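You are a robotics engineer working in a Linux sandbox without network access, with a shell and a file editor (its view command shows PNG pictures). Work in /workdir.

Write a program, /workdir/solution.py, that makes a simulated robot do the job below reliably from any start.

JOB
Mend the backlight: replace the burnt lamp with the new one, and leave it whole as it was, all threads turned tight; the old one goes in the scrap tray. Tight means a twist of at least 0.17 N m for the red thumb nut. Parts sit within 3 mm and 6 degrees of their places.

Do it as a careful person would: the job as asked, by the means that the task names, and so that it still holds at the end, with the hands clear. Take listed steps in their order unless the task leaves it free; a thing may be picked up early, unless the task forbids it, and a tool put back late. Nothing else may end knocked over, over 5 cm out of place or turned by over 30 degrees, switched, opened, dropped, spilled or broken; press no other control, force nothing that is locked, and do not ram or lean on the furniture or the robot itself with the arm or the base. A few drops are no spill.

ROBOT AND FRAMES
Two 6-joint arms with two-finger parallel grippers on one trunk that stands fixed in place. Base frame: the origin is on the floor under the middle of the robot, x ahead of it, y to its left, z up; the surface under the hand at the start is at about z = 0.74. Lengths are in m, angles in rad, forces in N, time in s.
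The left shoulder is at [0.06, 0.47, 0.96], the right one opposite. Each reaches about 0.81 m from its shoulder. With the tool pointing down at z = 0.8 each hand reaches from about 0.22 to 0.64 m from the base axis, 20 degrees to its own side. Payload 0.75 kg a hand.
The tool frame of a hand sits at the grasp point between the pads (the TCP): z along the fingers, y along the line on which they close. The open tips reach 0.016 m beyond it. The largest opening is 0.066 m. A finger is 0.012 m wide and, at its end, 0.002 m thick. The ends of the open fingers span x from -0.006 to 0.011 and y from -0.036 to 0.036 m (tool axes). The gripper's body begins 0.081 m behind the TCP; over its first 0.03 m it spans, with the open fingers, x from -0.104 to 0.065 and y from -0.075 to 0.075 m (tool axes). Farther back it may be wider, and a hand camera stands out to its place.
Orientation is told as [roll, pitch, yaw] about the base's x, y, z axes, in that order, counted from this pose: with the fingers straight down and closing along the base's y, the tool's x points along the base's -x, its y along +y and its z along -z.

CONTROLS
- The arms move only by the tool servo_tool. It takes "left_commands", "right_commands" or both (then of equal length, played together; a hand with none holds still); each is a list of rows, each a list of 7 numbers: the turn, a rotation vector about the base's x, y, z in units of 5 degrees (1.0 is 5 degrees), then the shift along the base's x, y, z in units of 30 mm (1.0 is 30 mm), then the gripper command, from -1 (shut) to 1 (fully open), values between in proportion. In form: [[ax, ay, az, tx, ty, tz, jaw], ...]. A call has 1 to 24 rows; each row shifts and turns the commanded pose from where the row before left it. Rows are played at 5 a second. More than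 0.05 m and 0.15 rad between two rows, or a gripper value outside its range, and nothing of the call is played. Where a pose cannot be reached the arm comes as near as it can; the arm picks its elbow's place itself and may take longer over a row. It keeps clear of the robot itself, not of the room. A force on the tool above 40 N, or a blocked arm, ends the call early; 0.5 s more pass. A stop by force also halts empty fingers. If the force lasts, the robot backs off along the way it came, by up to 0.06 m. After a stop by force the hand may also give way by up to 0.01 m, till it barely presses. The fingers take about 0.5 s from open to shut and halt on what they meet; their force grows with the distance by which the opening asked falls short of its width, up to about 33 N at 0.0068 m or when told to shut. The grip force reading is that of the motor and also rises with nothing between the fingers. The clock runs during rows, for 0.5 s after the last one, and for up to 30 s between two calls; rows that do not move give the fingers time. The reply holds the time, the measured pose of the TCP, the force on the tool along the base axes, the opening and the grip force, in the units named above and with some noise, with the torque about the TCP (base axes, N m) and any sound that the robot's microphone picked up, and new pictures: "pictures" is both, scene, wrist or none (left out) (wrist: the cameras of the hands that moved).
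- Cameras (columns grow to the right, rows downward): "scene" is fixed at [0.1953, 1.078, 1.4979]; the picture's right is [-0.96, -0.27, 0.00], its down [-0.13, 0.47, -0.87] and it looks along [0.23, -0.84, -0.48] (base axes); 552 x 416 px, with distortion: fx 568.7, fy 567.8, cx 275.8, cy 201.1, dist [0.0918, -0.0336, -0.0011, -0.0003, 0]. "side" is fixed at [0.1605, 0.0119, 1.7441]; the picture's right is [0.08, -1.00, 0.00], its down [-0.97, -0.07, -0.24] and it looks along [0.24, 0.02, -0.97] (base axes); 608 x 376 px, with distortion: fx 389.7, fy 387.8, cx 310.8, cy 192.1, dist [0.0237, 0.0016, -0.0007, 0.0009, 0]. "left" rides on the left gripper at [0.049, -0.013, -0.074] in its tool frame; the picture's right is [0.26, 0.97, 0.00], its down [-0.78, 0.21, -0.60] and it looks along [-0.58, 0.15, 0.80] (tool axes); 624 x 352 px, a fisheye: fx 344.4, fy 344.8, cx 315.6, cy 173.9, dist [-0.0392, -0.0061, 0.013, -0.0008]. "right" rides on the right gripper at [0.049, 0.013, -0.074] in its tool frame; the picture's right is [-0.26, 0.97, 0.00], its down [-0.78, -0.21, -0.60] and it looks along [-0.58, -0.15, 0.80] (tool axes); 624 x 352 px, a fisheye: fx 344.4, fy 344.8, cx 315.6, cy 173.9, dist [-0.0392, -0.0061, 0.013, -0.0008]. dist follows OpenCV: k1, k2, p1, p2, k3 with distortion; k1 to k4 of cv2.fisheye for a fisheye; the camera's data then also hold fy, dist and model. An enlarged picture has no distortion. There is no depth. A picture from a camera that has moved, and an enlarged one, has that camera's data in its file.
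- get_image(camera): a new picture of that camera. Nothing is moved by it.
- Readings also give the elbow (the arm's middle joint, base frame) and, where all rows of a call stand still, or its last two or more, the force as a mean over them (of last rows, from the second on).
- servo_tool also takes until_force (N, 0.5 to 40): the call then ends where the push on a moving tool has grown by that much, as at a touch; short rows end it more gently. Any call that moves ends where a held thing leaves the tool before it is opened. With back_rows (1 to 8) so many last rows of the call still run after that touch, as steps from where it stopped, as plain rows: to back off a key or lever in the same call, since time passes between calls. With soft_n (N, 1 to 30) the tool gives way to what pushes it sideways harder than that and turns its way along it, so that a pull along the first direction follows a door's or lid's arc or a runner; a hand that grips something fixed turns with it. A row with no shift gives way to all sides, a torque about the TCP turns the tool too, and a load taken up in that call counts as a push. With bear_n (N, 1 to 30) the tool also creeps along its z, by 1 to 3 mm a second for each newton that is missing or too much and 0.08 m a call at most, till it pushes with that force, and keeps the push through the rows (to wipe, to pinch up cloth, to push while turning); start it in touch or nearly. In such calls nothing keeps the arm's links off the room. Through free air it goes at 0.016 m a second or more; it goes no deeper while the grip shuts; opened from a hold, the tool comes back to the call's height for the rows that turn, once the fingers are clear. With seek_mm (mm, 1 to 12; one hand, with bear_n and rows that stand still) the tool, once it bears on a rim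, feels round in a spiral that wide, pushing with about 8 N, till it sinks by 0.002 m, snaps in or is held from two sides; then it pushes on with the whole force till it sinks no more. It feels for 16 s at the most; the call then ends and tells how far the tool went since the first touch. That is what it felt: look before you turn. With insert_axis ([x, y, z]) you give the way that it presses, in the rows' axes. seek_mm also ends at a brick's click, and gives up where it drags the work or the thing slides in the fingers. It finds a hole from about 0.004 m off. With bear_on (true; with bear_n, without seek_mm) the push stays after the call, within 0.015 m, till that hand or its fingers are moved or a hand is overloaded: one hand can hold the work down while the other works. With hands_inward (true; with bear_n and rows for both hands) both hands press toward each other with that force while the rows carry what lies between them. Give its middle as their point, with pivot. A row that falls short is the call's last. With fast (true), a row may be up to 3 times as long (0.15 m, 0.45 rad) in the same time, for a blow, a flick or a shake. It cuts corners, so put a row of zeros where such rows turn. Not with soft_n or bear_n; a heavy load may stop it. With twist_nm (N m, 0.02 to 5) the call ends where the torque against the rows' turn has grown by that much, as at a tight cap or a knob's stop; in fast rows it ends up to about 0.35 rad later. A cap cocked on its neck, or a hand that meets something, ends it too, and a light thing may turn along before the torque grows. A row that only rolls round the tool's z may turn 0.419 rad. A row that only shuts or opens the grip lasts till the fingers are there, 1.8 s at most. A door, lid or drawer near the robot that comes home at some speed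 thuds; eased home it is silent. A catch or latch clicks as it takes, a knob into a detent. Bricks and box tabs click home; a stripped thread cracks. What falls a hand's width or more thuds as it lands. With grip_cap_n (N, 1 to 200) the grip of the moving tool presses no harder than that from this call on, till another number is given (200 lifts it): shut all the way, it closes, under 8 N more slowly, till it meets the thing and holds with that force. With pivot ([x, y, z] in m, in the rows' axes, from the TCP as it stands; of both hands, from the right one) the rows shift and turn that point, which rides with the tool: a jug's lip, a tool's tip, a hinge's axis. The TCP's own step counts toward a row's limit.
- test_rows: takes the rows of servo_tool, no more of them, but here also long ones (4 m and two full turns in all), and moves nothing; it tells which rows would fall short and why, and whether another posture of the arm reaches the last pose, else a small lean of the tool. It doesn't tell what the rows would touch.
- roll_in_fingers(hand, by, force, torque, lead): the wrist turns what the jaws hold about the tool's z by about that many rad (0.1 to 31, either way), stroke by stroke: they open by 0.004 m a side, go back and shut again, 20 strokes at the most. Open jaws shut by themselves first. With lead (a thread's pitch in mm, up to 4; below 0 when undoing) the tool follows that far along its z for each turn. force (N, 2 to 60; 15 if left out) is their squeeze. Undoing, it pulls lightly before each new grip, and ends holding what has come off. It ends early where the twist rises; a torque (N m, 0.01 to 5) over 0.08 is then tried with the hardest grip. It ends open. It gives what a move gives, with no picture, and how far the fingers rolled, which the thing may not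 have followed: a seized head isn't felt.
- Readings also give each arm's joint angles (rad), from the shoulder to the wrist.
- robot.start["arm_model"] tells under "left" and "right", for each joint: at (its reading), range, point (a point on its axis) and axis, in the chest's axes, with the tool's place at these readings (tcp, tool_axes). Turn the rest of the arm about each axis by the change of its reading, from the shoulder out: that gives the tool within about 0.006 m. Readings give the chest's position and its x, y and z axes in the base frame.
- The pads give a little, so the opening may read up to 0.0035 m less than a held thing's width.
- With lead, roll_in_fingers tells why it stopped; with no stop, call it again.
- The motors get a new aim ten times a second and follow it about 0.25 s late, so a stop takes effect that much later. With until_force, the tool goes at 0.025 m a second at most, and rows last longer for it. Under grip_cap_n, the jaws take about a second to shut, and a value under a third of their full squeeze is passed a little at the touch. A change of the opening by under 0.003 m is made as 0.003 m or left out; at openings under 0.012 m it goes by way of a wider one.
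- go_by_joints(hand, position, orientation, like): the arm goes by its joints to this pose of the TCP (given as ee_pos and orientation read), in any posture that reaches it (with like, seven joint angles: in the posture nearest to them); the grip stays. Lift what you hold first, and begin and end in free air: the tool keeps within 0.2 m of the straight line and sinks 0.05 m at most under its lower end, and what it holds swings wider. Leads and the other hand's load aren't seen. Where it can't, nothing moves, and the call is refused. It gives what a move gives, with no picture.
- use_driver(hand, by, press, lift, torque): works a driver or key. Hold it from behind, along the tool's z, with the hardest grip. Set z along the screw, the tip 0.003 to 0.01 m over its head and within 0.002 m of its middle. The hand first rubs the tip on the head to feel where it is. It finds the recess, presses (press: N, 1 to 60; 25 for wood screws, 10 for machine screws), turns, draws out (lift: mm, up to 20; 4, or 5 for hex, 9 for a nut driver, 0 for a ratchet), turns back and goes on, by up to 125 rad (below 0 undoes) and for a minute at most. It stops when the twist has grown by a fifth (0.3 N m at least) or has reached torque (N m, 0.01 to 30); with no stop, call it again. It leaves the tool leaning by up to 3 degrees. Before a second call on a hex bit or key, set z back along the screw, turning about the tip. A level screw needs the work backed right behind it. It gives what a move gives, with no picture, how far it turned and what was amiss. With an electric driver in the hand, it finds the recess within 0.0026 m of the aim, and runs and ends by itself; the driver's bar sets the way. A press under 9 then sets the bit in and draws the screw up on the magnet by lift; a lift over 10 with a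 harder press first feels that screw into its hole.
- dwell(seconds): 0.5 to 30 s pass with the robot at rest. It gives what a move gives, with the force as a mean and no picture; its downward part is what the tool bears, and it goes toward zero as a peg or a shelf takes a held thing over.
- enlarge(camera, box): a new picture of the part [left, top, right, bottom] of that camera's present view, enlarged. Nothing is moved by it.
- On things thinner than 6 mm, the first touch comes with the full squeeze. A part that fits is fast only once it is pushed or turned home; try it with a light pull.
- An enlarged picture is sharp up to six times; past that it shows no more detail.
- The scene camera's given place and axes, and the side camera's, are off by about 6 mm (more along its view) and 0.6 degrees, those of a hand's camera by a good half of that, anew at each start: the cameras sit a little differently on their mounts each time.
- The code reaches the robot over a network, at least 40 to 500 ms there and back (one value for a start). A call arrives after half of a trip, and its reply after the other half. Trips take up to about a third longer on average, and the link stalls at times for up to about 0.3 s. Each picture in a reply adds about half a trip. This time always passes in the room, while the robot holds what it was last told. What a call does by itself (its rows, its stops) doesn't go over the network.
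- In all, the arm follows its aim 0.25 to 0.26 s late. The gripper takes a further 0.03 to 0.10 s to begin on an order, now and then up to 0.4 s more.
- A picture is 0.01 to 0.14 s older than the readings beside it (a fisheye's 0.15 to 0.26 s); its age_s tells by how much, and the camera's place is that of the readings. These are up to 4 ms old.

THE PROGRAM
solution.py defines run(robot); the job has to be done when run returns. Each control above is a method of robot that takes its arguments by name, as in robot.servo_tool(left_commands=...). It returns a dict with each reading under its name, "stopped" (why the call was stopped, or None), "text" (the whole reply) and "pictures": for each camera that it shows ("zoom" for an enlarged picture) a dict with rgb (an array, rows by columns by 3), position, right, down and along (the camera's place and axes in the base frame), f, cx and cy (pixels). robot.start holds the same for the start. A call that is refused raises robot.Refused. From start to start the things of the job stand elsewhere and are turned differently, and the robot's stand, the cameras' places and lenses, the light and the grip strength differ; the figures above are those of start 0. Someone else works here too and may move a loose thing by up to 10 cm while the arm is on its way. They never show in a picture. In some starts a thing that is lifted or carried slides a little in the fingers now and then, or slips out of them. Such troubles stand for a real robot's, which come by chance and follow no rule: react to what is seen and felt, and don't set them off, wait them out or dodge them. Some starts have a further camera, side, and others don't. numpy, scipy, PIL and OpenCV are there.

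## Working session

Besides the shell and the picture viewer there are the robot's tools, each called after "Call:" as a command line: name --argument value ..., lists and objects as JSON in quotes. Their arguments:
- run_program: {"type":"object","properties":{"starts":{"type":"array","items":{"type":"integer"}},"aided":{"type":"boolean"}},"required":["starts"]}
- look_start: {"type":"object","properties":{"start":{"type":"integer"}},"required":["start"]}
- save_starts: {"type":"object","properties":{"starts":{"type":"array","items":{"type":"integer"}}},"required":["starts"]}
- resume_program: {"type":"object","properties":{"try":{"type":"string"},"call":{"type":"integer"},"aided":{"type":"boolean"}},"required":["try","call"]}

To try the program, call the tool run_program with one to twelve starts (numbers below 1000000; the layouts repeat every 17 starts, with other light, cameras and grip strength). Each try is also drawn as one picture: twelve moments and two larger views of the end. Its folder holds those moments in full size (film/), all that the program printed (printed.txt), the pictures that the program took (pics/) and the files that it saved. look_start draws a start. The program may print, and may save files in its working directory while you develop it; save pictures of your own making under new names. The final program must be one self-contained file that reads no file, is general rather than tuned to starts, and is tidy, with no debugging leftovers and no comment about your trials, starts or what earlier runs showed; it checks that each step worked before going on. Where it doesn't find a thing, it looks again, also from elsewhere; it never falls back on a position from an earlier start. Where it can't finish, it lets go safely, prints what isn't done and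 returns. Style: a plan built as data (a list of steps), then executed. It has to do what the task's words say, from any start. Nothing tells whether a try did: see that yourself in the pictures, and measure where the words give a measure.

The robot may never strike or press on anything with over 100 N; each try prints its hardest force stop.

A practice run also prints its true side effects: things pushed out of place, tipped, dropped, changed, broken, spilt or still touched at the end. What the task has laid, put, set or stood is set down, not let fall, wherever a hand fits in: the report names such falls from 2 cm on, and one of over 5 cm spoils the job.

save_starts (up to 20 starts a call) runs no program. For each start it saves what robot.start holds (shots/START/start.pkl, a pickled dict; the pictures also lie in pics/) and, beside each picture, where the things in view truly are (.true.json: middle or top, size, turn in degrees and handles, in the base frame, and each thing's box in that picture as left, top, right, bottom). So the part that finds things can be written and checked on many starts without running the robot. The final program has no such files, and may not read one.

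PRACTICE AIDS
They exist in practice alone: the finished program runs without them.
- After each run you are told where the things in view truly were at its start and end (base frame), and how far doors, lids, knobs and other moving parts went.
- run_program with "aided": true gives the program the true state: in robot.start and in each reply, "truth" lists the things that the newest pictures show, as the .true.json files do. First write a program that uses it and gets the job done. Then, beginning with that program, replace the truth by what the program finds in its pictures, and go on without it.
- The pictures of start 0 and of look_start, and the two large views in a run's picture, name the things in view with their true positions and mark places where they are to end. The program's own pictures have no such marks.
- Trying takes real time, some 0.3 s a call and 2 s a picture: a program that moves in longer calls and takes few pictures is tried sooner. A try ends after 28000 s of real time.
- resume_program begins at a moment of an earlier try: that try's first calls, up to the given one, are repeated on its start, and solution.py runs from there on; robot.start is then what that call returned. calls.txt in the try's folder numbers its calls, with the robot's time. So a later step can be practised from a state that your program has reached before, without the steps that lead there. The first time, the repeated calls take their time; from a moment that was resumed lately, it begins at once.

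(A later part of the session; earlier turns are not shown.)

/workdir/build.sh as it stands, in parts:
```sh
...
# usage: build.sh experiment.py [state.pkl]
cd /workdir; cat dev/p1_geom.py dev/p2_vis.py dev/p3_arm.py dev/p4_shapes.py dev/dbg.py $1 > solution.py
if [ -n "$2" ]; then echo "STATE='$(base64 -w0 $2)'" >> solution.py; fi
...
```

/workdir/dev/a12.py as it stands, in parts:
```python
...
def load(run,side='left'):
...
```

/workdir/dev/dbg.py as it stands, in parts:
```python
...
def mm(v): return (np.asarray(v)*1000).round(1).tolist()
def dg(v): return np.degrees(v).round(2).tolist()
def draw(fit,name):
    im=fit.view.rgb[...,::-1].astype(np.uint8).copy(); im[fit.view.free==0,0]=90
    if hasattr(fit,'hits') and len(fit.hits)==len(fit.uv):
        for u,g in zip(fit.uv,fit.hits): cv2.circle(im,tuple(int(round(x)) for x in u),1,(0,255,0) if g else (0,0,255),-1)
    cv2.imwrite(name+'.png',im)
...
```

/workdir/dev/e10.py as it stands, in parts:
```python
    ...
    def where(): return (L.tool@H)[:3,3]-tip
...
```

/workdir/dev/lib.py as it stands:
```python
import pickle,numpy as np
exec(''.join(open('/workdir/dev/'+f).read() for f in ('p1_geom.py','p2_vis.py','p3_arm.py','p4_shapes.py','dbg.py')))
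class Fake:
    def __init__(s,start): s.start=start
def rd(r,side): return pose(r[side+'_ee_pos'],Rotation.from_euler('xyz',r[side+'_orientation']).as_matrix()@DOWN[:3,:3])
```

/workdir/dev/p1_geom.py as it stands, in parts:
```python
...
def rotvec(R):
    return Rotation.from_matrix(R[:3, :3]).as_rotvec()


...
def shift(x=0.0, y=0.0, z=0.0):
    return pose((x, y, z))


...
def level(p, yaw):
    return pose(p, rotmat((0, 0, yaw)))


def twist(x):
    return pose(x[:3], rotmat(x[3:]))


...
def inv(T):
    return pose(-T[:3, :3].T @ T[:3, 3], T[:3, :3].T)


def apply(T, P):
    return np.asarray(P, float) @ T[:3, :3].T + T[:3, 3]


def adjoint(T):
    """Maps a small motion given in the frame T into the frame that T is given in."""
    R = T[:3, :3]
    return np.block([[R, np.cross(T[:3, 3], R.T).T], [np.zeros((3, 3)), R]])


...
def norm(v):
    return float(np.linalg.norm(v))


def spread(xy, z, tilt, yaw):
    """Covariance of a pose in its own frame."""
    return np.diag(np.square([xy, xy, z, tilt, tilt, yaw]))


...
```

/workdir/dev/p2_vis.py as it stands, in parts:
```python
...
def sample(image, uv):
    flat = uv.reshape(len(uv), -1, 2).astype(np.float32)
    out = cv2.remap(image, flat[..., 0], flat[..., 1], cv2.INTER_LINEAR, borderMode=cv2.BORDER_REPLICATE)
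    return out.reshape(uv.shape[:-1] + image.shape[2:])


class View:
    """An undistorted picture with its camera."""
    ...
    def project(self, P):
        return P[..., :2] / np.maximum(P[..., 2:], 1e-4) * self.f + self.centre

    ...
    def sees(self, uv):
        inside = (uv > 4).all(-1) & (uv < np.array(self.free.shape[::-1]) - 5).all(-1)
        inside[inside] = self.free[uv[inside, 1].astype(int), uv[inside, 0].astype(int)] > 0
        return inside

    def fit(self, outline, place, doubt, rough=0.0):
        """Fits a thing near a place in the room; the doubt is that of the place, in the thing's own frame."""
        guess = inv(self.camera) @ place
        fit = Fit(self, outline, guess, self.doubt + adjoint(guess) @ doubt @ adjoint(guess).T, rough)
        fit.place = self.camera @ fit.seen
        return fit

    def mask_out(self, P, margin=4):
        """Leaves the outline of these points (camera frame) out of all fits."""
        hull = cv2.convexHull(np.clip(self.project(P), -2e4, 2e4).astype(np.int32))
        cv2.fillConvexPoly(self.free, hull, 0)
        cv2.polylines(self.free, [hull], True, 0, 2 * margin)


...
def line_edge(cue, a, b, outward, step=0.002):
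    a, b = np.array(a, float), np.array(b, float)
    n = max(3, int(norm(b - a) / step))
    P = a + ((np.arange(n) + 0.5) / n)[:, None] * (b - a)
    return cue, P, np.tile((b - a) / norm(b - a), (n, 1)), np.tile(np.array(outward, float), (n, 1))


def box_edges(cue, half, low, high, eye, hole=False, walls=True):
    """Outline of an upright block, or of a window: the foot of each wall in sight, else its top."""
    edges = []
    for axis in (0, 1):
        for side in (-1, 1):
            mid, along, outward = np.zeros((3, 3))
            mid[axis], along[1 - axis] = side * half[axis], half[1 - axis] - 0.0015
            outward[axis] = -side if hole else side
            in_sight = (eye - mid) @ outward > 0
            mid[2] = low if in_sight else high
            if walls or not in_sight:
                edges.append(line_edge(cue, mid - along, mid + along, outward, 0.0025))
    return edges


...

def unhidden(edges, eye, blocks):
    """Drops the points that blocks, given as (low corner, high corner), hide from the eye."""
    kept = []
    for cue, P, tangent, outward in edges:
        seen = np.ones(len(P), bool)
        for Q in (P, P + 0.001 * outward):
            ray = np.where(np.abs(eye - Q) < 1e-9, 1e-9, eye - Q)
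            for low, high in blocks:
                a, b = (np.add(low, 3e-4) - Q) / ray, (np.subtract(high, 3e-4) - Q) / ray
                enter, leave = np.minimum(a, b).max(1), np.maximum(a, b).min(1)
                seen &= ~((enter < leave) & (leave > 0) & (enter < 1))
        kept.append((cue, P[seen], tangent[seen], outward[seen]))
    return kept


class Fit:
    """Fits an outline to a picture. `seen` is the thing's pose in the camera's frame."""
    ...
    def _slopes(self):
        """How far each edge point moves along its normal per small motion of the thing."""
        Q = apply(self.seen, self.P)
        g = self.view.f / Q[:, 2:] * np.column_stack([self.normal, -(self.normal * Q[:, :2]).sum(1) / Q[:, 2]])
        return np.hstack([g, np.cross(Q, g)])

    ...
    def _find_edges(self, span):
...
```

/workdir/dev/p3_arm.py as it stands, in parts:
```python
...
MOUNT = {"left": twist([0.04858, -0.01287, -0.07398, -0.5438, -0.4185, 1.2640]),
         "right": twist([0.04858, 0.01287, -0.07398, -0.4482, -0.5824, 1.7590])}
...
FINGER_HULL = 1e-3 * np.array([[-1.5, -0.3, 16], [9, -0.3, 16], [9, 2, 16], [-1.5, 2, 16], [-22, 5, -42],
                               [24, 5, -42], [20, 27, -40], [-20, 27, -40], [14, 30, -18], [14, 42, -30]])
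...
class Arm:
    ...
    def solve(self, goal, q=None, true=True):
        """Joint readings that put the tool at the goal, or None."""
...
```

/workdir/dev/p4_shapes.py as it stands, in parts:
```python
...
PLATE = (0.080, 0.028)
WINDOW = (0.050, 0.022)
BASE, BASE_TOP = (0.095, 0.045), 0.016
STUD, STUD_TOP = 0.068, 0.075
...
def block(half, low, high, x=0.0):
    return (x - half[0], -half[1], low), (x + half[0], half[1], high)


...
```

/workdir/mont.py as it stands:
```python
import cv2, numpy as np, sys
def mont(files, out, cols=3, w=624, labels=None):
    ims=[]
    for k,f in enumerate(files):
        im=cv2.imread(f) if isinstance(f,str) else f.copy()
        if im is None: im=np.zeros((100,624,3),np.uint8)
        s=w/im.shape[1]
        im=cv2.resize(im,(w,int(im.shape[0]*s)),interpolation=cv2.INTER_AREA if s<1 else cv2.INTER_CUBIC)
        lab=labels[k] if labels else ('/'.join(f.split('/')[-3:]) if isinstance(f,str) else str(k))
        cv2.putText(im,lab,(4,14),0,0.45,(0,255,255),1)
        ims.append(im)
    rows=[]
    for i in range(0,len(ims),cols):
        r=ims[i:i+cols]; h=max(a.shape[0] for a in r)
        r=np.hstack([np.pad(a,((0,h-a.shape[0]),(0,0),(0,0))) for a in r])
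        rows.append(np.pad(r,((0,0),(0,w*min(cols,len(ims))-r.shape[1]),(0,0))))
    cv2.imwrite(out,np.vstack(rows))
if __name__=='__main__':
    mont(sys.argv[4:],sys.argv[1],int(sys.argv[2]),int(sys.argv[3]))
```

View /workdir/view/m.png

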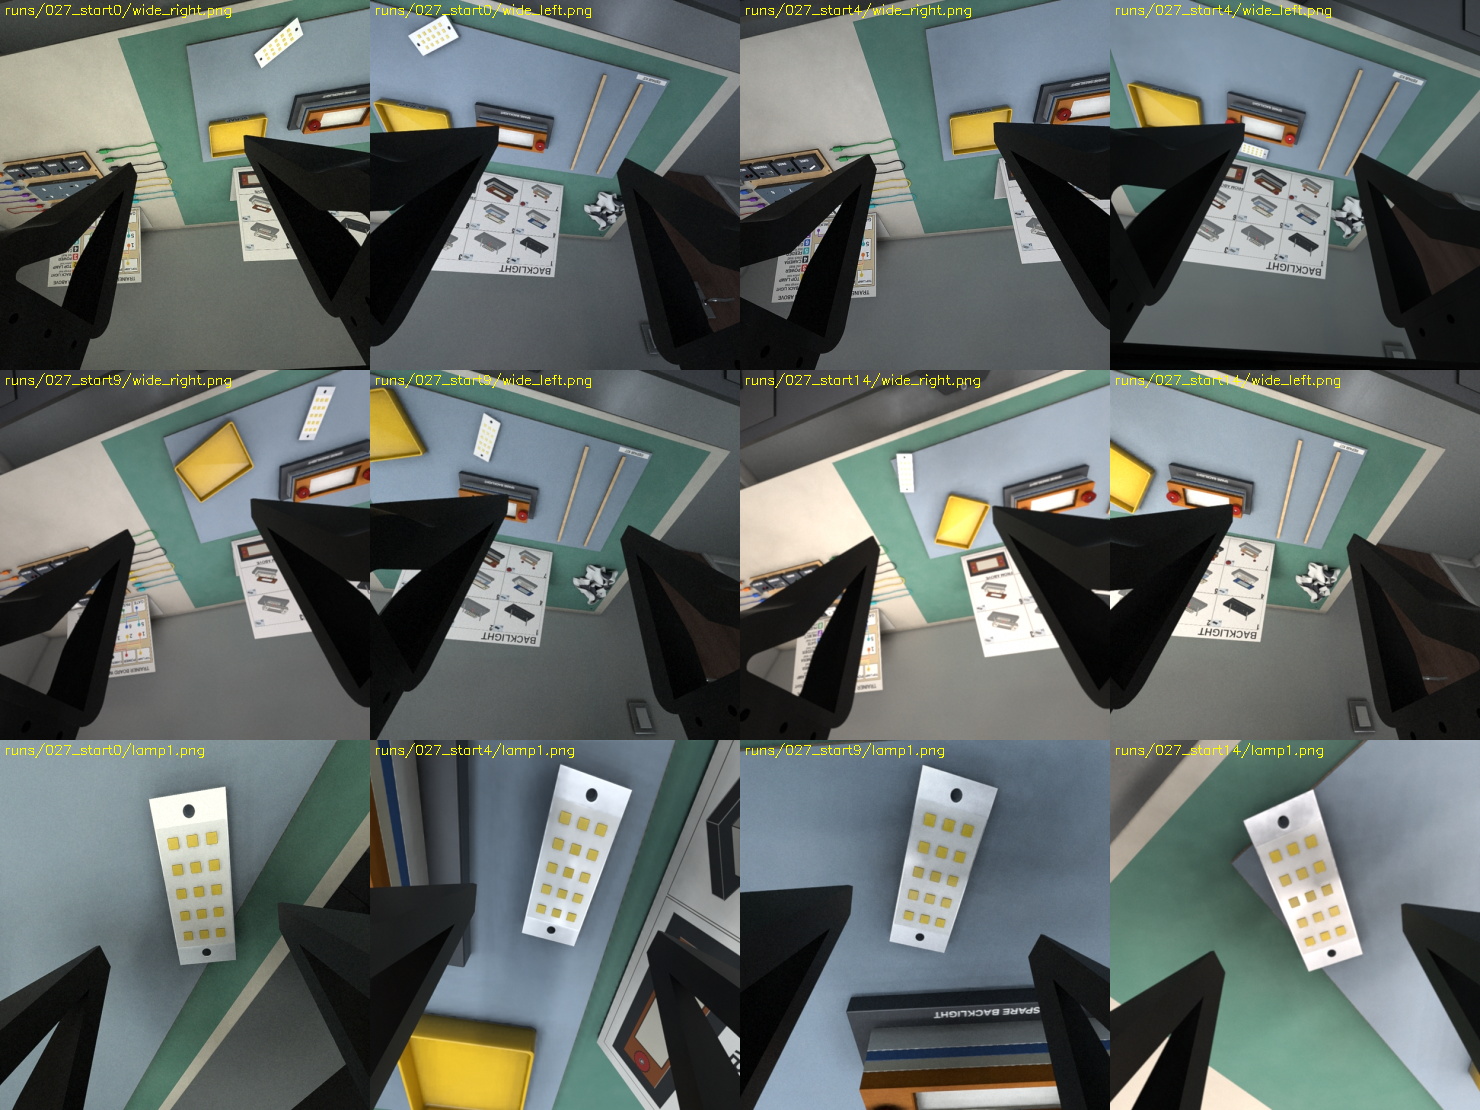

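```bash
cd /workdir; cat >> dev/lib.py <<'E'
def views(run):
    out={}
    for l in pickle.load(open(run+'/log.pkl','rb')):
        v=View(dict(rgb=cv2.imread(run+'/'+l['name']+'.png')[...,::-1],f=l['f'],cx=l['c'][0],cy=l['c'][1],position=l['camera'][:3,3],right=l['camera'][:3,0],down=l['camera'][:3,1],along=l['camera'][:3,2]))
        v.doubt=l['doubt']; v.meta=l
        if 'free' in l: v.free=l['free']
        out[l['name']]=v
    return out
def rect(v,place,half,z,res,grid=None):
    x=np.arange(-half[0],half[0],res); y=np.arange(half[1],-half[1],-res); X,Y=np.meshgrid(x,y)
    uv=v.project(apply(inv(v.camera)@place,np.dstack([X,Y,0*X+z]))); im=sample(v.rgb,uv)[...,::-1].astype(np.uint8).copy()
    if grid:
        for g in np.arange(-int(half[0]/grid),int(half[0]/grid)+1)*grid: u=int(round((g+half[0])/res)); cv2.line(im,(u,0),(u,12),(0,0,255)); cv2.putText(im,'%d'%round(g*1000),(u-6,22),0,0.3,(0,0,255))
        for g in np.arange(-int(half[1]/grid),int(half[1]/grid)+1)*grid: u=int(round((half[1]-g)/res)); cv2.line(im,(0,u),(12,u),(0,0,255)); cv2.putText(im,'%d'%round(g*1000),(14,u+3),0,0.3,(0,0,255))
    return im
E
python3 - <<'E'
import sys; sys.path.insert(0,'dev'); from lib import *
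ims=[]
def top(cue): return lambda eye: box_edges(cue,(0.043,0.017),0.01,0.01,eye)
for s in (4,9):
    v=views('runs/027_start%d'%s)['lamp1']; t=v.meta['lamp']; P=level(t['centre'][:2]+[0.748],np.radians(t['yaw']))
    f=v.fit(top('light'),P,spread(0,0,0,0)); print(f.share,f.count,mm(f.place[:3,3]),dg(rotvec(f.place)))
    im=rect(v,f.place,(0.048,0.02),0.01,1e-4,0.005); ims.append(im)
    g=im.astype(float); m=((g[...,1]-g[...,0])/(g[...,1]+10)>0.3).astype(np.uint8); n,_,st,c=cv2.connectedComponentsWithStats(m)
    print([(round(x*0.1-48,1),round(20-y*0.1,1),int(a[2]),int(a[3])) for (x,y),a in zip(c[1:],st[1:]) if a[4]>800])
    m=(g[...,1]<90).astype(np.uint8); n,_,st,c=cv2.connectedComponentsWithStats(m); print([(round(x*0.1-48,1),round(20-y*0.1,1),int(a[2]),int(a[3])) for (x,y),a in zip(c[1:],st[1:]) if 4000>a[4]>800])
v=views('runs/026_start2')['l2']; f=v.fit(top('warm'),v.meta['B']@shift(z=0.016),spread(0.002,0,0,0.02)); print(f.share,mm((inv(v.meta['B'])@f.place)[:3,3])); ims.append(rect(v,f.place,(0.048,0.02),0.01,1e-4,0.005))
cv2.imwrite('view/m.png',np.vstack(ims))
E
```

```text
1.0 90 [529.6, 116.8, 734.1] [0.68, -0.24, 82.67]
[(np.float64(-0.6), np.float64(9.1), 50, 49), (np.float64(11.5), np.float64(9.1), 50, 49), (np.float64(23.7), np.float64(9.2), 50, 50), (np.float64(-24.6), np.float64(9.1), 49, 47), (np.float64(-12.6), np.float64(9.1), 49, 47), (np.float64(-24.7), np.float64(0.0), 48, 47), (np.float64(-12.7), np.float64(-0.0), 49, 48), (np.float64(-0.6), np.float64(-0.0), 49, 49), (np.float64(11.5), np.float64(-0.0), 49, 49), (np.float64(23.7), np.float64(-0.1), 50, 50), (np.float64(-24.7), np.float64(-9.2), 48, 48), (np.float64(-12.7), np.float64(-9.2), 49, 49), (np.float64(-0.6), np.float64(-9.2), 49, 48), (np.float64(11.5), np.float64(-9.3), 49, 50),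 (np.float64(23.7), np.float64(-9.3), 50, 51)]
[(np.float64(-36.2), np.float64(0.1), 46, 49), (np.float64(36.0), np.float64(0.0), 50, 50)]
1.0 90 [345.6, 55.5, 745.2] [-1.95, -1.81, -16.29]
[(np.float64(-23.8), np.float64(9.3), 51, 51), (np.float64(-11.6), np.float64(9.3), 51, 51), (np.float64(0.5), np.float64(9.2), 49, 49), (np.float64(12.7), np.float64(9.2), 49, 48), (np.float64(24.7), np.float64(9.2), 51, 49), (np.float64(-23.7), np.float64(0.1), 50, 51), (np.float64(-11.6), np.float64(0.1), 51, 50), (np.float64(0.5), np.float64(0.1), 49, 49), (np.float64(24.7), np.float64(0.1), 50, 49), (np.float64(12.6), np.float64(0.1), 48, 48), (np.float64(-23.8), np.float64(-9.1), 50, 50), (np.float64(-11.6), np.float64(-9.1), 50, 50), (np.float64(0.5), np.float64(-9.0), 48, 48), (np.float64(24.6), np.float64(-9.0), 50, 48), (np.float64(12.5), np.float64(-9.0), 48, 46)]
[(np.float64(-36.0), np.float64(-0.0), 52, 50), (np.float64(36.2), np.float64(-0.0), 46, 48)]
0.8666666666666667 [-0.2, 0.3, 15.7]
```

View /workdir/view/m.png

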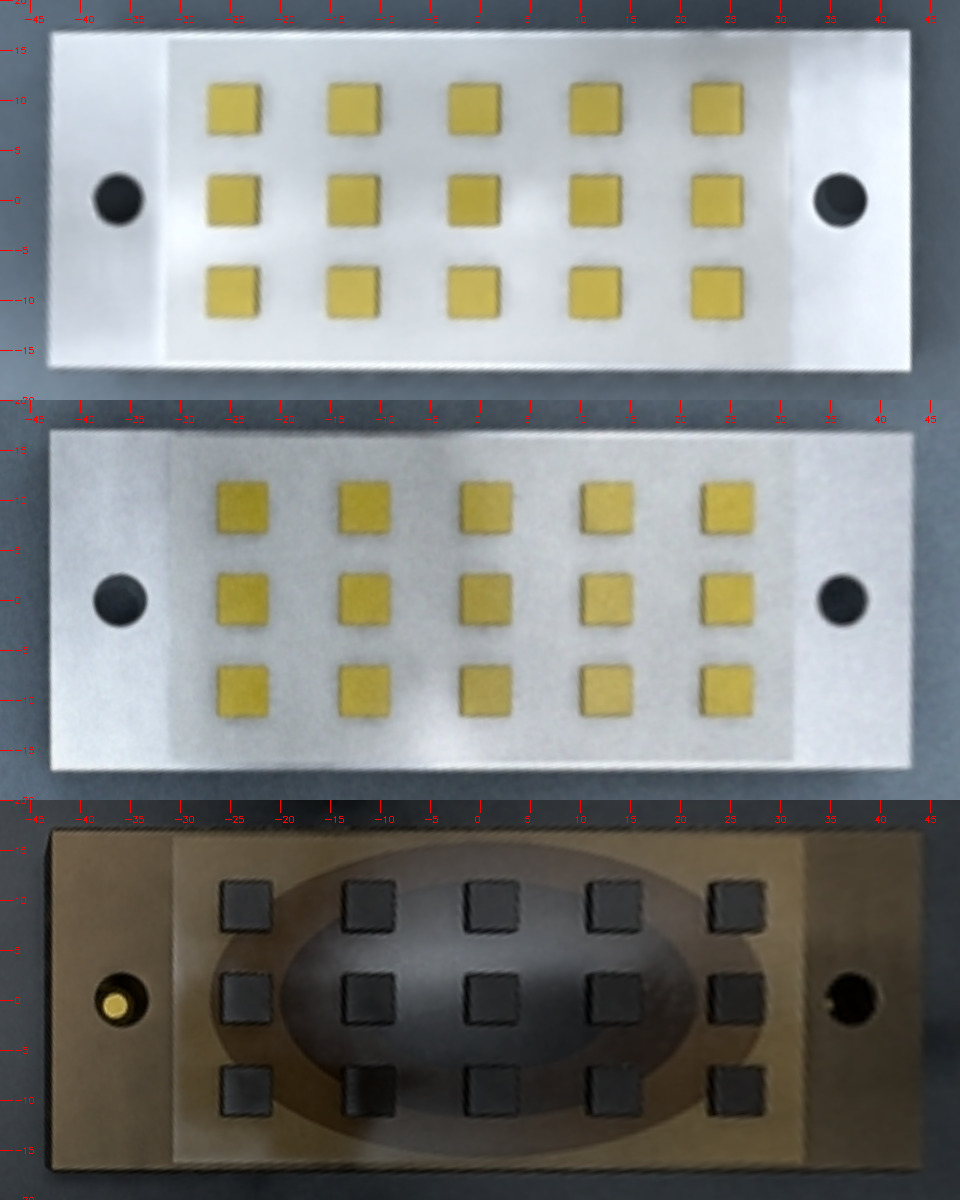

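```bash
cd /workdir; python3 - <<'E'
s=open('dev/p2_vis.py').read()
a=s.index("def box_edges("); b=s.index("def unhidden(")
s=s[:a]+'''def silhouette(P, outward, low, high, bevel, eye):
    """Moves points of a plan to where the bevelled wall over them ends, as seen from the eye."""
    corners = np.array([(-bevel, high), (0, high - bevel), (0, low + bevel), (-bevel, low)])
    Q = P * [1, 1, 0] + corners[:, None, :1] * outward + corners[:, None, 1:] * [0, 0, 1]
    out = ((Q - eye) * outward).sum(2) / np.maximum(eye[2] - Q[..., 2], 1e-3)
    return Q[out.argmax(0), np.arange(len(P))]


def box_edges(cue, half, low, high, eye, bevel=0.0, hole=False, walls=True, centre=(0, 0), step=0.0025):
    """Outline of an upright block, or of a window; without walls, only where its top ends it."""
    edges = []
    for axis in (0, 1):
        for side in (-1, 1):
            along, outward = np.zeros((2, 3))
            along[1 - axis], outward[axis] = half[1 - axis] - 0.001 - bevel, -side if hole else side
            mid = np.r_[centre, 0] + side * half[axis] * np.abs(outward)
            if walls or (eye - mid) @ outward < 0:
                mid = silhouette(mid[None], outward[None], low, high, bevel, eye)[0]
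                edges.append(line_edge(cue, mid - along, mid + along, outward, step))
    return edges


def round_edge(cue, centre, radius, low, high, eye, bevel=0.0, hole=False, n=40):
    """Outline of an upright cylinder, or of a bore."""
    a = (np.arange(n) + 0.5) * 2 * np.pi / n
    radial = np.column_stack([np.cos(a), np.sin(a), np.zeros(n)])
    outward = -radial if hole else radial
    P = silhouette(np.r_[centre, 0] + radius * radial, outward, low, high, bevel, eye)
    return cue, P, np.cross([0, 0, 1], radial), outward


'''+s[b:]
s=s.replace("n = max(3, int(norm(b - a) / step))","n = max(2, int(norm(b - a) / step))")
open('dev/p2_vis.py','w').write(s)
E
cat > dev/cal.py <<'E'
import sys,json,glob; sys.path.insert(0,'dev'); from lib import *
from scipy.optimize import least_squares
def pic(f):
    d=json.load(open(f[:-4]+'.json')); d['rgb']=cv2.imread(f)[...,::-1]; v=View(d); v.name=f; return v
def fingers(v,side,w):
    for s in (-1,1): v.mask_out(apply(inv(MOUNT[side]),(FINGER_HULL+[0,w/2,0])*[1,s,1]),14)
    return v
def calib(items,p0,sig,rounds=3):
    """items: (view, outline(p)->fn, place, rough)"""
    p=dict(p0); keys=[k for k in p if sig.get(k,1)>0]; seen=[None]*len(items)
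    for it in range(rounds):
        data=[]
        for i,(v,mk,place,rough) in enumerate(items):
            if seen[i] is None: f=v.fit(mk(p),place,spread(0.002,0.002,0.03,0.03),rough)
            else: f=Fit(v,mk(p),seen[i],adjoint(seen[i])@spread(3e-4,3e-4,0.003,0.003)@adjoint(seen[i]).T,rough); f=Fit(v,mk(p),f.seen,adjoint(seen[i])@spread(5e-4,5e-4,0.005,0.005)@adjoint(seen[i]).T,rough)
            seen[i]=f.seen; t,w=f._find_edges(3+rough*v.f/f.seen[2,3]); eye=inv(f.seen)[:3,3]; J=f._slopes(); r=((t-f.uv)*f.normal).sum(1); D=[]
            for k in keys:
                q=dict(p); q[k]+=0.02
                P1=np.vstack([e[1] for e in mk(q)(eye)]); 
                idx=np.argmin(((f.P[:,None]-P1[None])**2).sum(2),1); d=((v.project(apply(f.seen,P1[idx]))-f.uv)*f.normal).sum(1)/0.02
                D.append(np.where(np.linalg.norm(P1[idx]-f.P,axis=1)<1e-4,d,0))
            data.append((J,np.array(D).T,r,w,f))
        n=len(keys); x=np.zeros(n+6*len(items))
        for _ in range(6):
            H=np.zeros((len(x),)*2); g=np.zeros(len(x))
            for i,(J,D,r,w,f) in enumerate(data):
                A=np.zeros((len(r),len(x))); A[:,:n]=D; A[:,n+6*i:n+6*i+6]=J; e=r-A@x; W=w/(1+(e/1.2)**2)**2; H+=A.T@(A*W[:,None]); g+=A.T@(W*r)
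                H[n+6*i:n+6*i+6,n+6*i:n+6*i+6]+=np.eye(6)*100
            for j,k in enumerate(keys): s=sig.get(k,1); H[j,j]+=1/s**2; g[j]+=(p0[k]-p[k])/s**2
            x=np.linalg.solve(H,g)
        for j,k in enumerate(keys): p[k]+=x[j]
        for i in range(len(items)): seen[i]=twist(x[n+6*i:n+6*i+6])@seen[i]
        C=np.sqrt(np.diag(np.linalg.inv(H)))
        print(' '.join('%s=%.2f(%.2f)'%(k,p[k],C[j]) for j,k in enumerate(keys)),'| share',[round(float(d[4].share),2) for d in data])
    return p,[d[4] for d in data]
E
cat > dev/a13.py <<'E'
exec(open('dev/cal.py').read())
def whole(p):
    m=1e-3
    def f(eye):
        top=0.064; (a,b),(c,d),low=PLATE,WINDOW,top-0.012
        nuts=[block((0.0125,0.0125),top,top+0.015,x) for x in (-STUD,STUD)]
        bars=[((-a,-b,low),(a,-d-0.001,top-0.001)),((-a,d+0.001,low),(a,b,top-0.001)),((-a,-b,low),(-c-0.001,b,top-0.001)),((c+0.001,-b,low),(a,b,top-0.001))]
        E=box_edges('warm',np.add(PLATE,p['do']*m),low+p['zo']*m,top,eye,p['bo']*m)+box_edges('warm',np.add(WINDOW,[p['wx']*m,p['wy']*m]),low+p['zw']*m,top,eye,p['bw']*m,hole=True)
        E=unhidden(E,eye,bars+nuts)
        E+=unhidden(box_edges('slate',np.add(BASE,p['db']*m),0,0.016,eye,p['bb']*m,walls=False),eye,nuts+[block(PLATE,0.016,top)])
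        E+=[round_edge('red',(x,0),p['nr']*m,top+p['nl']*m,top+p['nh']*m,eye,0,n=60) for x in (-STUD,STUD)]
        return E
    return f
B=level([0.475,0.14,0.748],-np.pi/2); items=[]
for run,ws in (('runs/024_start2',[66]*6),('runs/013_start2',[66]*5+[36])):
    for f,w in zip(sorted(glob.glob(run+'/pics/*zoom.png')),ws):
        if '004_' in f: continue
        items.append((fingers(pic(f),'left',w/1000),whole,B,0.0))
p,F=calib(items,dict(do=0,zo=0,bo=0.7,wx=0,wy=0,zw=0,bw=1.0,db=0,bb=1.0,nr=11.7,nl=0.5,nh=13.5),dict(do=0.05,db=0.3),4)
for i,f in enumerate(F): draw(f,'view/c%d'%i)
E
python3 dev/a13.py;  python3 mont.py view/m.png 3 500 view/c{1,2,3,4,5,9}.png
```

```text
do=-0.02(0.03) zo=-0.52(0.53) bo=0.61(0.27) wx=-0.06(0.04) wy=-0.05(0.03) zw=-1.02(0.52) bw=1.82(0.29) db=-0.17(0.06) bb=0.71(0.33) nr=11.60(0.03) nl=2.58(0.28) nh=13.76(0.27) | share [0.88, 0.88, 0.91, 0.93, 0.89, 0.91, 0.89, 0.91, 0.93, 0.89, 0.8]
do=-0.04(0.03) zo=-0.60(0.54) bo=0.73(0.28) wx=-0.08(0.04) wy=-0.07(0.03) zw=-1.10(0.53) bw=1.77(0.29) db=-0.23(0.06) bb=0.80(0.33) nr=11.75(0.03) nl=4.11(0.27) nh=13.40(0.27) | share [0.98, 0.97, 0.94, 0.94, 0.92, 0.93, 0.98, 0.94, 0.95, 0.94, 0.83]
do=-0.04(0.02) zo=-0.53(0.56) bo=0.73(0.29) wx=-0.09(0.04) wy=-0.07(0.03) zw=-1.04(0.55) bw=1.72(0.30) db=-0.21(0.06) bb=1.12(0.34) nr=11.82(0.03) nl=4.46(0.29) nh=13.29(0.28) | share [0.99, 0.99, 0.97, 0.99, 0.97, 0.98, 0.98, 0.97, 0.99, 0.97, 0.9]
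do=-0.03(0.02) zo=-0.58(0.53) bo=0.77(0.27) wx=-0.08(0.04) wy=-0.06(0.03) zw=-1.08(0.52) bw=1.72(0.29) db=-0.20(0.06) bb=1.22(0.32) nr=11.83(0.03) nl=4.47(0.27) nh=13.23(0.26) | share [0.98, 0.98, 0.97, 0.99, 0.97, 0.99, 0.98, 0.97, 0.99, 0.97, 0.91]
```

View /workdir/view/m.png

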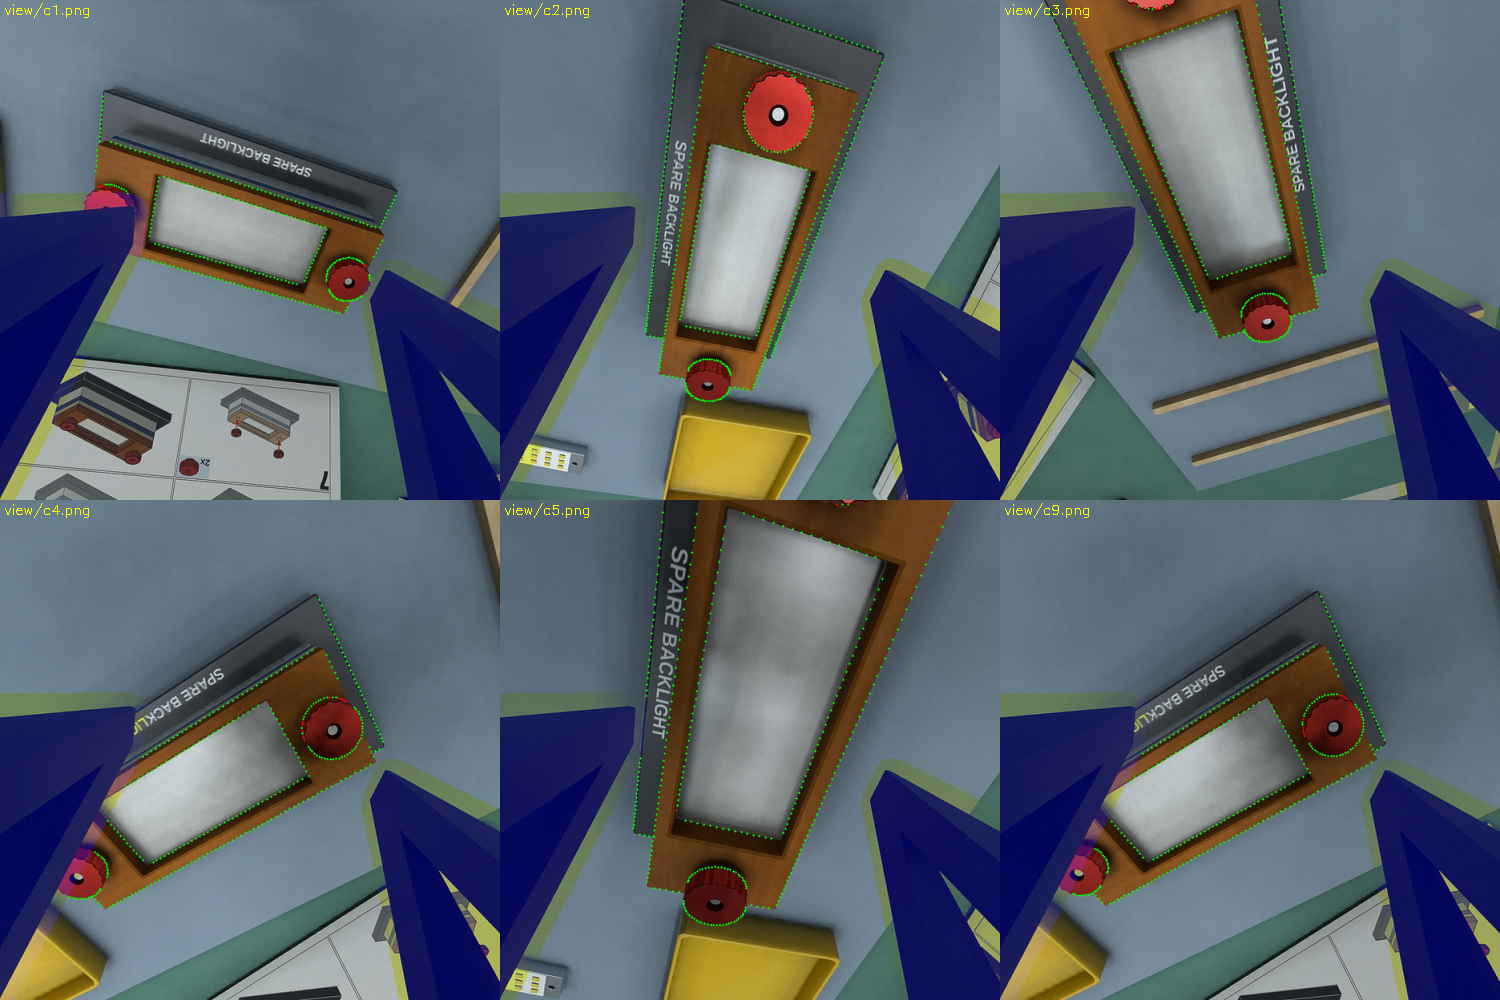

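```bash
cd /workdir; cat > dev/a14.py <<'E'
exec(open('dev/cal.py').read())
m=1e-3
def bare(p,lamp=False):
    def f(eye):
        E=box_edges('slate',(0.0948,0.0448),0,0.016,eye,0.0012,walls=False)
        return E+[round_edge('warm',(s*p['px']*m,0),p['pr']*m,0.016+p['pl']*m,0.016+p['ph']*m,eye,p['pb']*m,n=24) for s in (-1,1)]
    return f
V=views('runs/026_start2'); items=[(fingers(V['b%d'%i],'left',0.066),bare,V['b0'].meta['B'],0) for i in range(5)]
for it in items: it[0].doubt=spread(0.001,0.001,0.004,0.004)
for i,it in enumerate(items): it[0].free=cv2.erode(it[0].free,np.ones((3,3),np.uint8))
p,F=calib(items,dict(px=36,pr=2.1,pl=0,ph=7,pb=0.8),dict(pl=3,ph=3,px=0.5),4)
for i,f in enumerate(F): draw(f,'view/c%d'%i); print(mm((inv(V['b0'].meta['B'])@f.view.camera@f.seen)[:3,3]),dg(rotvec(inv(V['b0'].meta['B'])@f.view.camera@f.seen)))
def lamp(p,cue='light',led='warm'):
    def f(eye):
        E=box_edges(cue,(0.043+p['d']*m,0.017+p['d']*m),0.01 if cue=='light' else 0,0.01,eye,0)
        E+=[round_edge('light',(s*p['hx']*m,0),p['hr']*m,0.01,0.01,eye,0,hole=True,n=16) for s in (-1,1)]
        for x in range(-2,3):
            for y in (-1,0,1): E+=box_edges(led,(p['ls']*m,)*2,(10+p['ll'])*m,(10+p['lh'])*m,eye,0,hole=cue!='light',centre=(x*p['lx']*m,y*p['ly']*m))
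        return E
    return f
items=[]
for s in (0,4,9,12,14,27):
    v=views('runs/027_start%d'%s)['lamp1']; t=v.meta['lamp']; P=level(t['centre'][:2]+[0.748],np.radians(t['yaw']))
    P=v.fit(lambda eye: box_edges('light',(0.043,0.017),0.01,0.01,eye),P,spread(0,0,0,0)).place; v.doubt=spread(1e-4,1e-4,1e-3,1e-3)
    items.append((v,lamp,P,0))
p,F=calib(items,dict(d=0,hx=36,hr=2.6,ls=2.5,ll=0.3,lh=1.0,lx=12,ly=9),dict(lx=0.01,hx=0.01),3)
for i,f in enumerate(F): draw(f,'view/d%d'%i)
E
python3 dev/a14.py;  python3 mont.py view/m.png 3 500 view/c{1,2,3}.png view/d{0,1,4}.png
```

```text
px=35.97(0.09) pr=1.66(0.05) pl=-1.35(0.95) ph=5.61(0.95) pb=0.81(0.91) | share [0.86, 0.86, 0.83, 0.84, 0.87]
px=36.00(0.09) pr=1.56(0.05) pl=-1.70(0.95) ph=5.59(0.95) pb=0.77(0.91) | share [0.99, 0.99, 0.99, 0.99, 0.98]
px=36.02(0.09) pr=1.54(0.05) pl=-1.80(0.95) ph=5.61(0.95) pb=0.75(0.91) | share [0.99, 0.99, 0.99, 0.99, 0.98]
px=36.01(0.09) pr=1.54(0.05) pl=-1.79(0.95) ph=5.63(0.95) pb=0.75(0.91) | share [0.99, 0.99, 0.99, 0.99, 0.98]
[-2.3, 0.2, 1.8] [0.01, 0.1, 0.05]
[-0.6, 0.1, 0.7] [-0.01, 0.06, -0.0]
[-0.7, 0.2, 1.0] [0.03, 0.17, 0.01]
[-0.3, -0.7, 2.2] [0.02, 0.14, 0.1]
[-0.4, -0.1, 2.3] [0.03, 0.23, -0.5]
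d=-0.21(0.03) hx=35.99(0.01) hr=2.53(0.02) ls=2.53(0.02) ll=0.73(0.16) lh=1.12(0.14) lx=11.99(0.01) ly=9.00(0.02) | share [1.0, 1.0, 1.0, 1.0, 1.0, 1.0]
d=-0.21(0.03) hx=35.99(0.01) hr=2.53(0.02) ls=2.52(0.02) ll=0.74(0.16) lh=1.14(0.14) lx=11.99(0.01) ly=9.00(0.02) | share [1.0, 1.0, 1.0, 1.0, 1.0, 1.0]
d=-0.21(0.03) hx=35.99(0.01) hr=2.53(0.02) ls=2.53(0.02) ll=0.74(0.16) lh=1.14(0.14) lx=11.99(0.01) ly=9.00(0.02) | share [1.0, 1.0, 1.0, 1.0, 1.0, 1.0]
```

View /workdir/view/m.png

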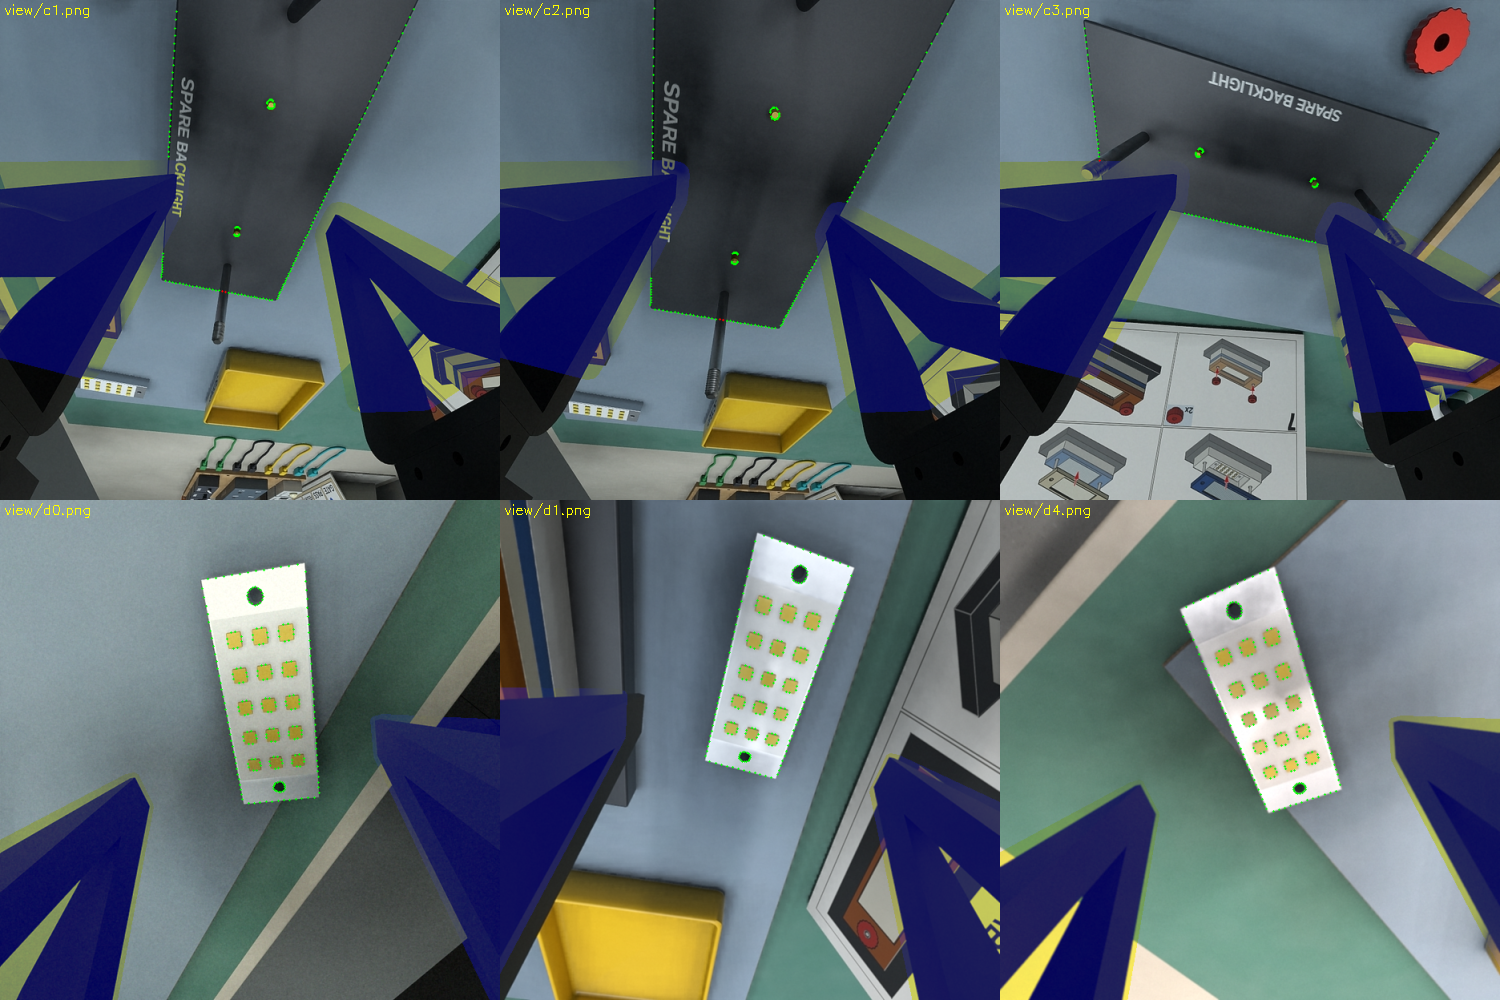

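```bash
cd /workdir; cat > dev/p4_shapes.py <<'E'


# ---------------------------------------------------------------- the parts (x along a part, z up from its foot)

BASE, BASE_TOP = (0.095, 0.045), 0.016
STUD, STUD_TOP, PIN = 0.068, 0.075, 0.036
PLATE, WINDOW, PILE = (0.080, 0.028), (0.050, 0.022), 0.048  # the pile: reflector, diffuser, pane and frame
PILE_TOP = BASE_TOP + PILE
LAMP, LAMP_TOP = (0.043, 0.017), 0.010
NUT, NUT_TOP = (0.012, 0.012), 0.014
TRAY, TRAY_TOP, TRAY_FLOOR = (0.075, 0.055), 0.025, 0.004
RAILS, RAIL_TOP = (0.135, 0.045), 0.008


def block(half, low, high, x=0.0):
    return (x - half[0], -half[1], low), (x + half[0], half[1], high)


def frame_edges(top, eye, others=()):
    """Outline of the wooden frame whose top face lies at that height."""
    (a, b), (c, d), low, high = PLATE, np.add(WINDOW, 0.001), top - 0.012, top - 0.001
    bars = [((-a, -b, low), (a, -d, high)), ((-a, d, low), (a, b, high)),
            ((-a, -b, low), (-c, b, high)), ((c, -b, low), (a, b, high))]
    edges = box_edges("warm", PLATE, low - 0.0005, top, eye, 0.00075)
    edges += box_edges("warm", np.subtract(WINDOW, 0.00007), low - 0.001, top, eye, 0.0017, hole=True)
    return unhidden(edges, eye, bars + list(others))


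def base_edges(eye, others=()):
    return unhidden(box_edges("slate", np.subtract(BASE, 0.0002), 0, BASE_TOP, eye, 0.0012, walls=False), eye, others)


def whole_outline(eye):
    nuts = [block((0.013, 0.013), PILE_TOP, PILE_TOP + 0.02, x) for x in (-STUD, STUD)]
    return frame_edges(PILE_TOP, eye, nuts) + base_edges(eye, nuts + [block(PLATE, BASE_TOP, PILE_TOP)])


def pile_outline(eye):
    return frame_edges(PILE, eye)


def bare_outline(eye):
    pins = [round_edge("warm", (x, 0), 0.0016, BASE_TOP - 0.001, BASE_TOP + 0.0063, eye, 0.0008, n=16) for x in (-PIN, PIN)]
    return base_edges(eye) + pins


def lamp_edges(eye, burnt):
    half = np.subtract(LAMP, 0.0002)
    edges = box_edges("warm", half, 0, LAMP_TOP, eye) if burnt else box_edges("light", half, LAMP_TOP, LAMP_TOP, eye)
    edges += [round_edge("light", (x, 0), 0.0025, LAMP_TOP, LAMP_TOP, eye, hole=True, n=16) for x in (-PIN, PIN)]
    if norm(eye) < 0.22:
        for diode in [(0.012 * i, 0.009 * j) for i in range(-2, 3) for j in (-1, 0, 1) if abs(i) == 2 or not burnt]:
            edges += box_edges("dark" if burnt else "warm", (0.0025, 0.0025), 0.0107, 0.0111, eye, centre=diode)
    return edges


def new_outline(eye):
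    return lamp_edges(eye, False)


def burnt_outline(eye):
    return lamp_edges(eye, True)


def nut_outline(eye):
    return [round_edge("red", (0, 0), 0.01183, 0.0045, 0.01325, eye, n=60)]


def tray_outline(eye):
    return box_edges("warm", TRAY, 0, TRAY_TOP, eye, 0.001, walls=False, step=0.004)


def rails_outline(eye):
    return [edge for y in (-RAILS[1], RAILS[1])
            for edge in box_edges("warm", (RAILS[0], 0.004), 0, RAIL_TOP, eye, centre=(0, y), step=0.005)]
E
cat > dev/a15.py <<'E'
exec(open('dev/cal.py').read())
Bs={0:(.475,.14),4:(.425,.14),9:(.475,.09),12:(.475,.04),14:(.475,.04),27:(.425,.04)}
ims=[]
for s,b in Bs.items():
    V=views('runs/027_start%d'%s); B=level(list(b)+[0.748],-np.pi/2)
    for side in ('left','right'):
        v=V['wide_'+side]; f=v.fit(whole_outline,B,spread(0,0,0,0)); v.camera=B@inv(f.seen)
        def col(p):
            uv=v.project(apply(inv(v.camera),np.array([p])))
            if not v.sees(uv)[0]: return '      -        '
            r,g,b=sample(v.logs,uv[None])[0,0]; return '%5.2f %5.2f %3.1f'%(r-g,g-b,g)
        x,y=b; T={t['name']:t['centre'] for t in v.meta['truth'] if 'centre' in t}
        print(s,side[0],'%.2f'%f.share,'|'.join(n+col(p) for n,p in (('brd',[x-0.08,y,.748]),('mat',[x-0.205,y,.74]),('rail',[x-0.03,y+0.19,.756]),('frm',[x-0.025,y,.812]),('tray',T.get('scrap tray',[9,9,9])),('base',[x-0.037,y+0.08,.764]),('nut',[x+0.007,y-0.068,.826]))))
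        if side=='left' and s in (0,12): ims.append(rect(v,level([x,y+0.17,0.748],0),(0.21,0.19),0.008,0.0007,0.02))
cv2.imwrite('view/m.png',np.hstack(ims))
E
python3 dev/a15.py
```

```text
0 l 1.00 brd-0.12 -0.13 5.1|mat-0.36  0.05 4.9|rail-0.05 -0.05 4.9|frm 0.30  0.31 4.9|tray      -        |base-0.05 -0.08 4.5|nut      -        
0 r 1.00 brd-0.10 -0.04 5.1|mat      -        |rail      -        |frm 0.36  0.49 4.9|tray      -        |base      -        |nut 1.07  0.31 3.8
4 l 0.96 brd-0.13 -0.10 5.1|mat-0.36  0.06 4.9|rail-0.04 -0.02 4.9|frm 0.30  0.36 4.9|tray 0.13  0.66 5.4|base-0.05 -0.06 4.6|nut      -        
4 r 1.00 brd-0.12 -0.12 5.0|mat      -        |rail      -        |frm 0.41  0.55 4.7|tray 0.16  0.80 5.3|base      -        |nut      -        
9 l 0.99 brd-0.12 -0.11 5.1|mat-0.36  0.06 4.8|rail-0.07 -0.02 4.9|frm      -        |tray 0.16  0.94 5.3|base-0.05 -0.08 4.5|nut      -        
9 r 1.00 brd-0.09 -0.10 5.1|mat      -        |rail      -        |frm 0.33  0.34 4.9|tray 0.17  0.62 5.3|base-0.04 -0.08 4.3|nut      -        
12 l 0.99 brd-0.11 -0.11 5.2|mat-0.35  0.06 4.9|rail 0.08  0.10 5.2|frm 0.30  0.29 5.0|tray 0.16  0.99 5.4|base-0.02 -0.08 4.5|nut 1.07  0.18 4.0
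12 r 0.99 brd-0.12 -0.11 5.2|mat-0.36  0.06 5.0|rail      -        |frm 0.31  0.33 5.1|tray 0.09  0.85 5.5|base-0.05 -0.09 4.4|nut      -        
14 l 0.99 brd-0.08 -0.05 5.3|mat-0.31  0.12 5.0|rail 0.10  0.15 5.3|frm 0.31  0.36 5.1|tray 0.05  0.83 5.5|base-0.01 -0.01 4.7|nut 1.09  0.23 4.2
14 r 0.98 brd-0.06 -0.06 5.3|mat-0.29  0.11 5.1|rail      -        |frm 0.23  0.22 5.3|tray 0.00  0.52 5.6|base-0.00 -0.04 4.5|nut      -        
27 l 1.00 brd-0.13 -0.10 5.1|mat      -        |rail 0.07  0.15 5.2|frm 0.33  0.43 4.9|tray 0.13  0.72 5.4|base-0.05 -0.06 4.6|nut 1.12  0.13 4.0
27 r 0.99 brd-0.14 -0.11 5.1|mat      -        |rail      -        |frm 0.29  0.33 4.9|tray 0.13  0.72 5.4|base-0.09 -0.08 4.3|nut 1.11  0.21 3.9
```

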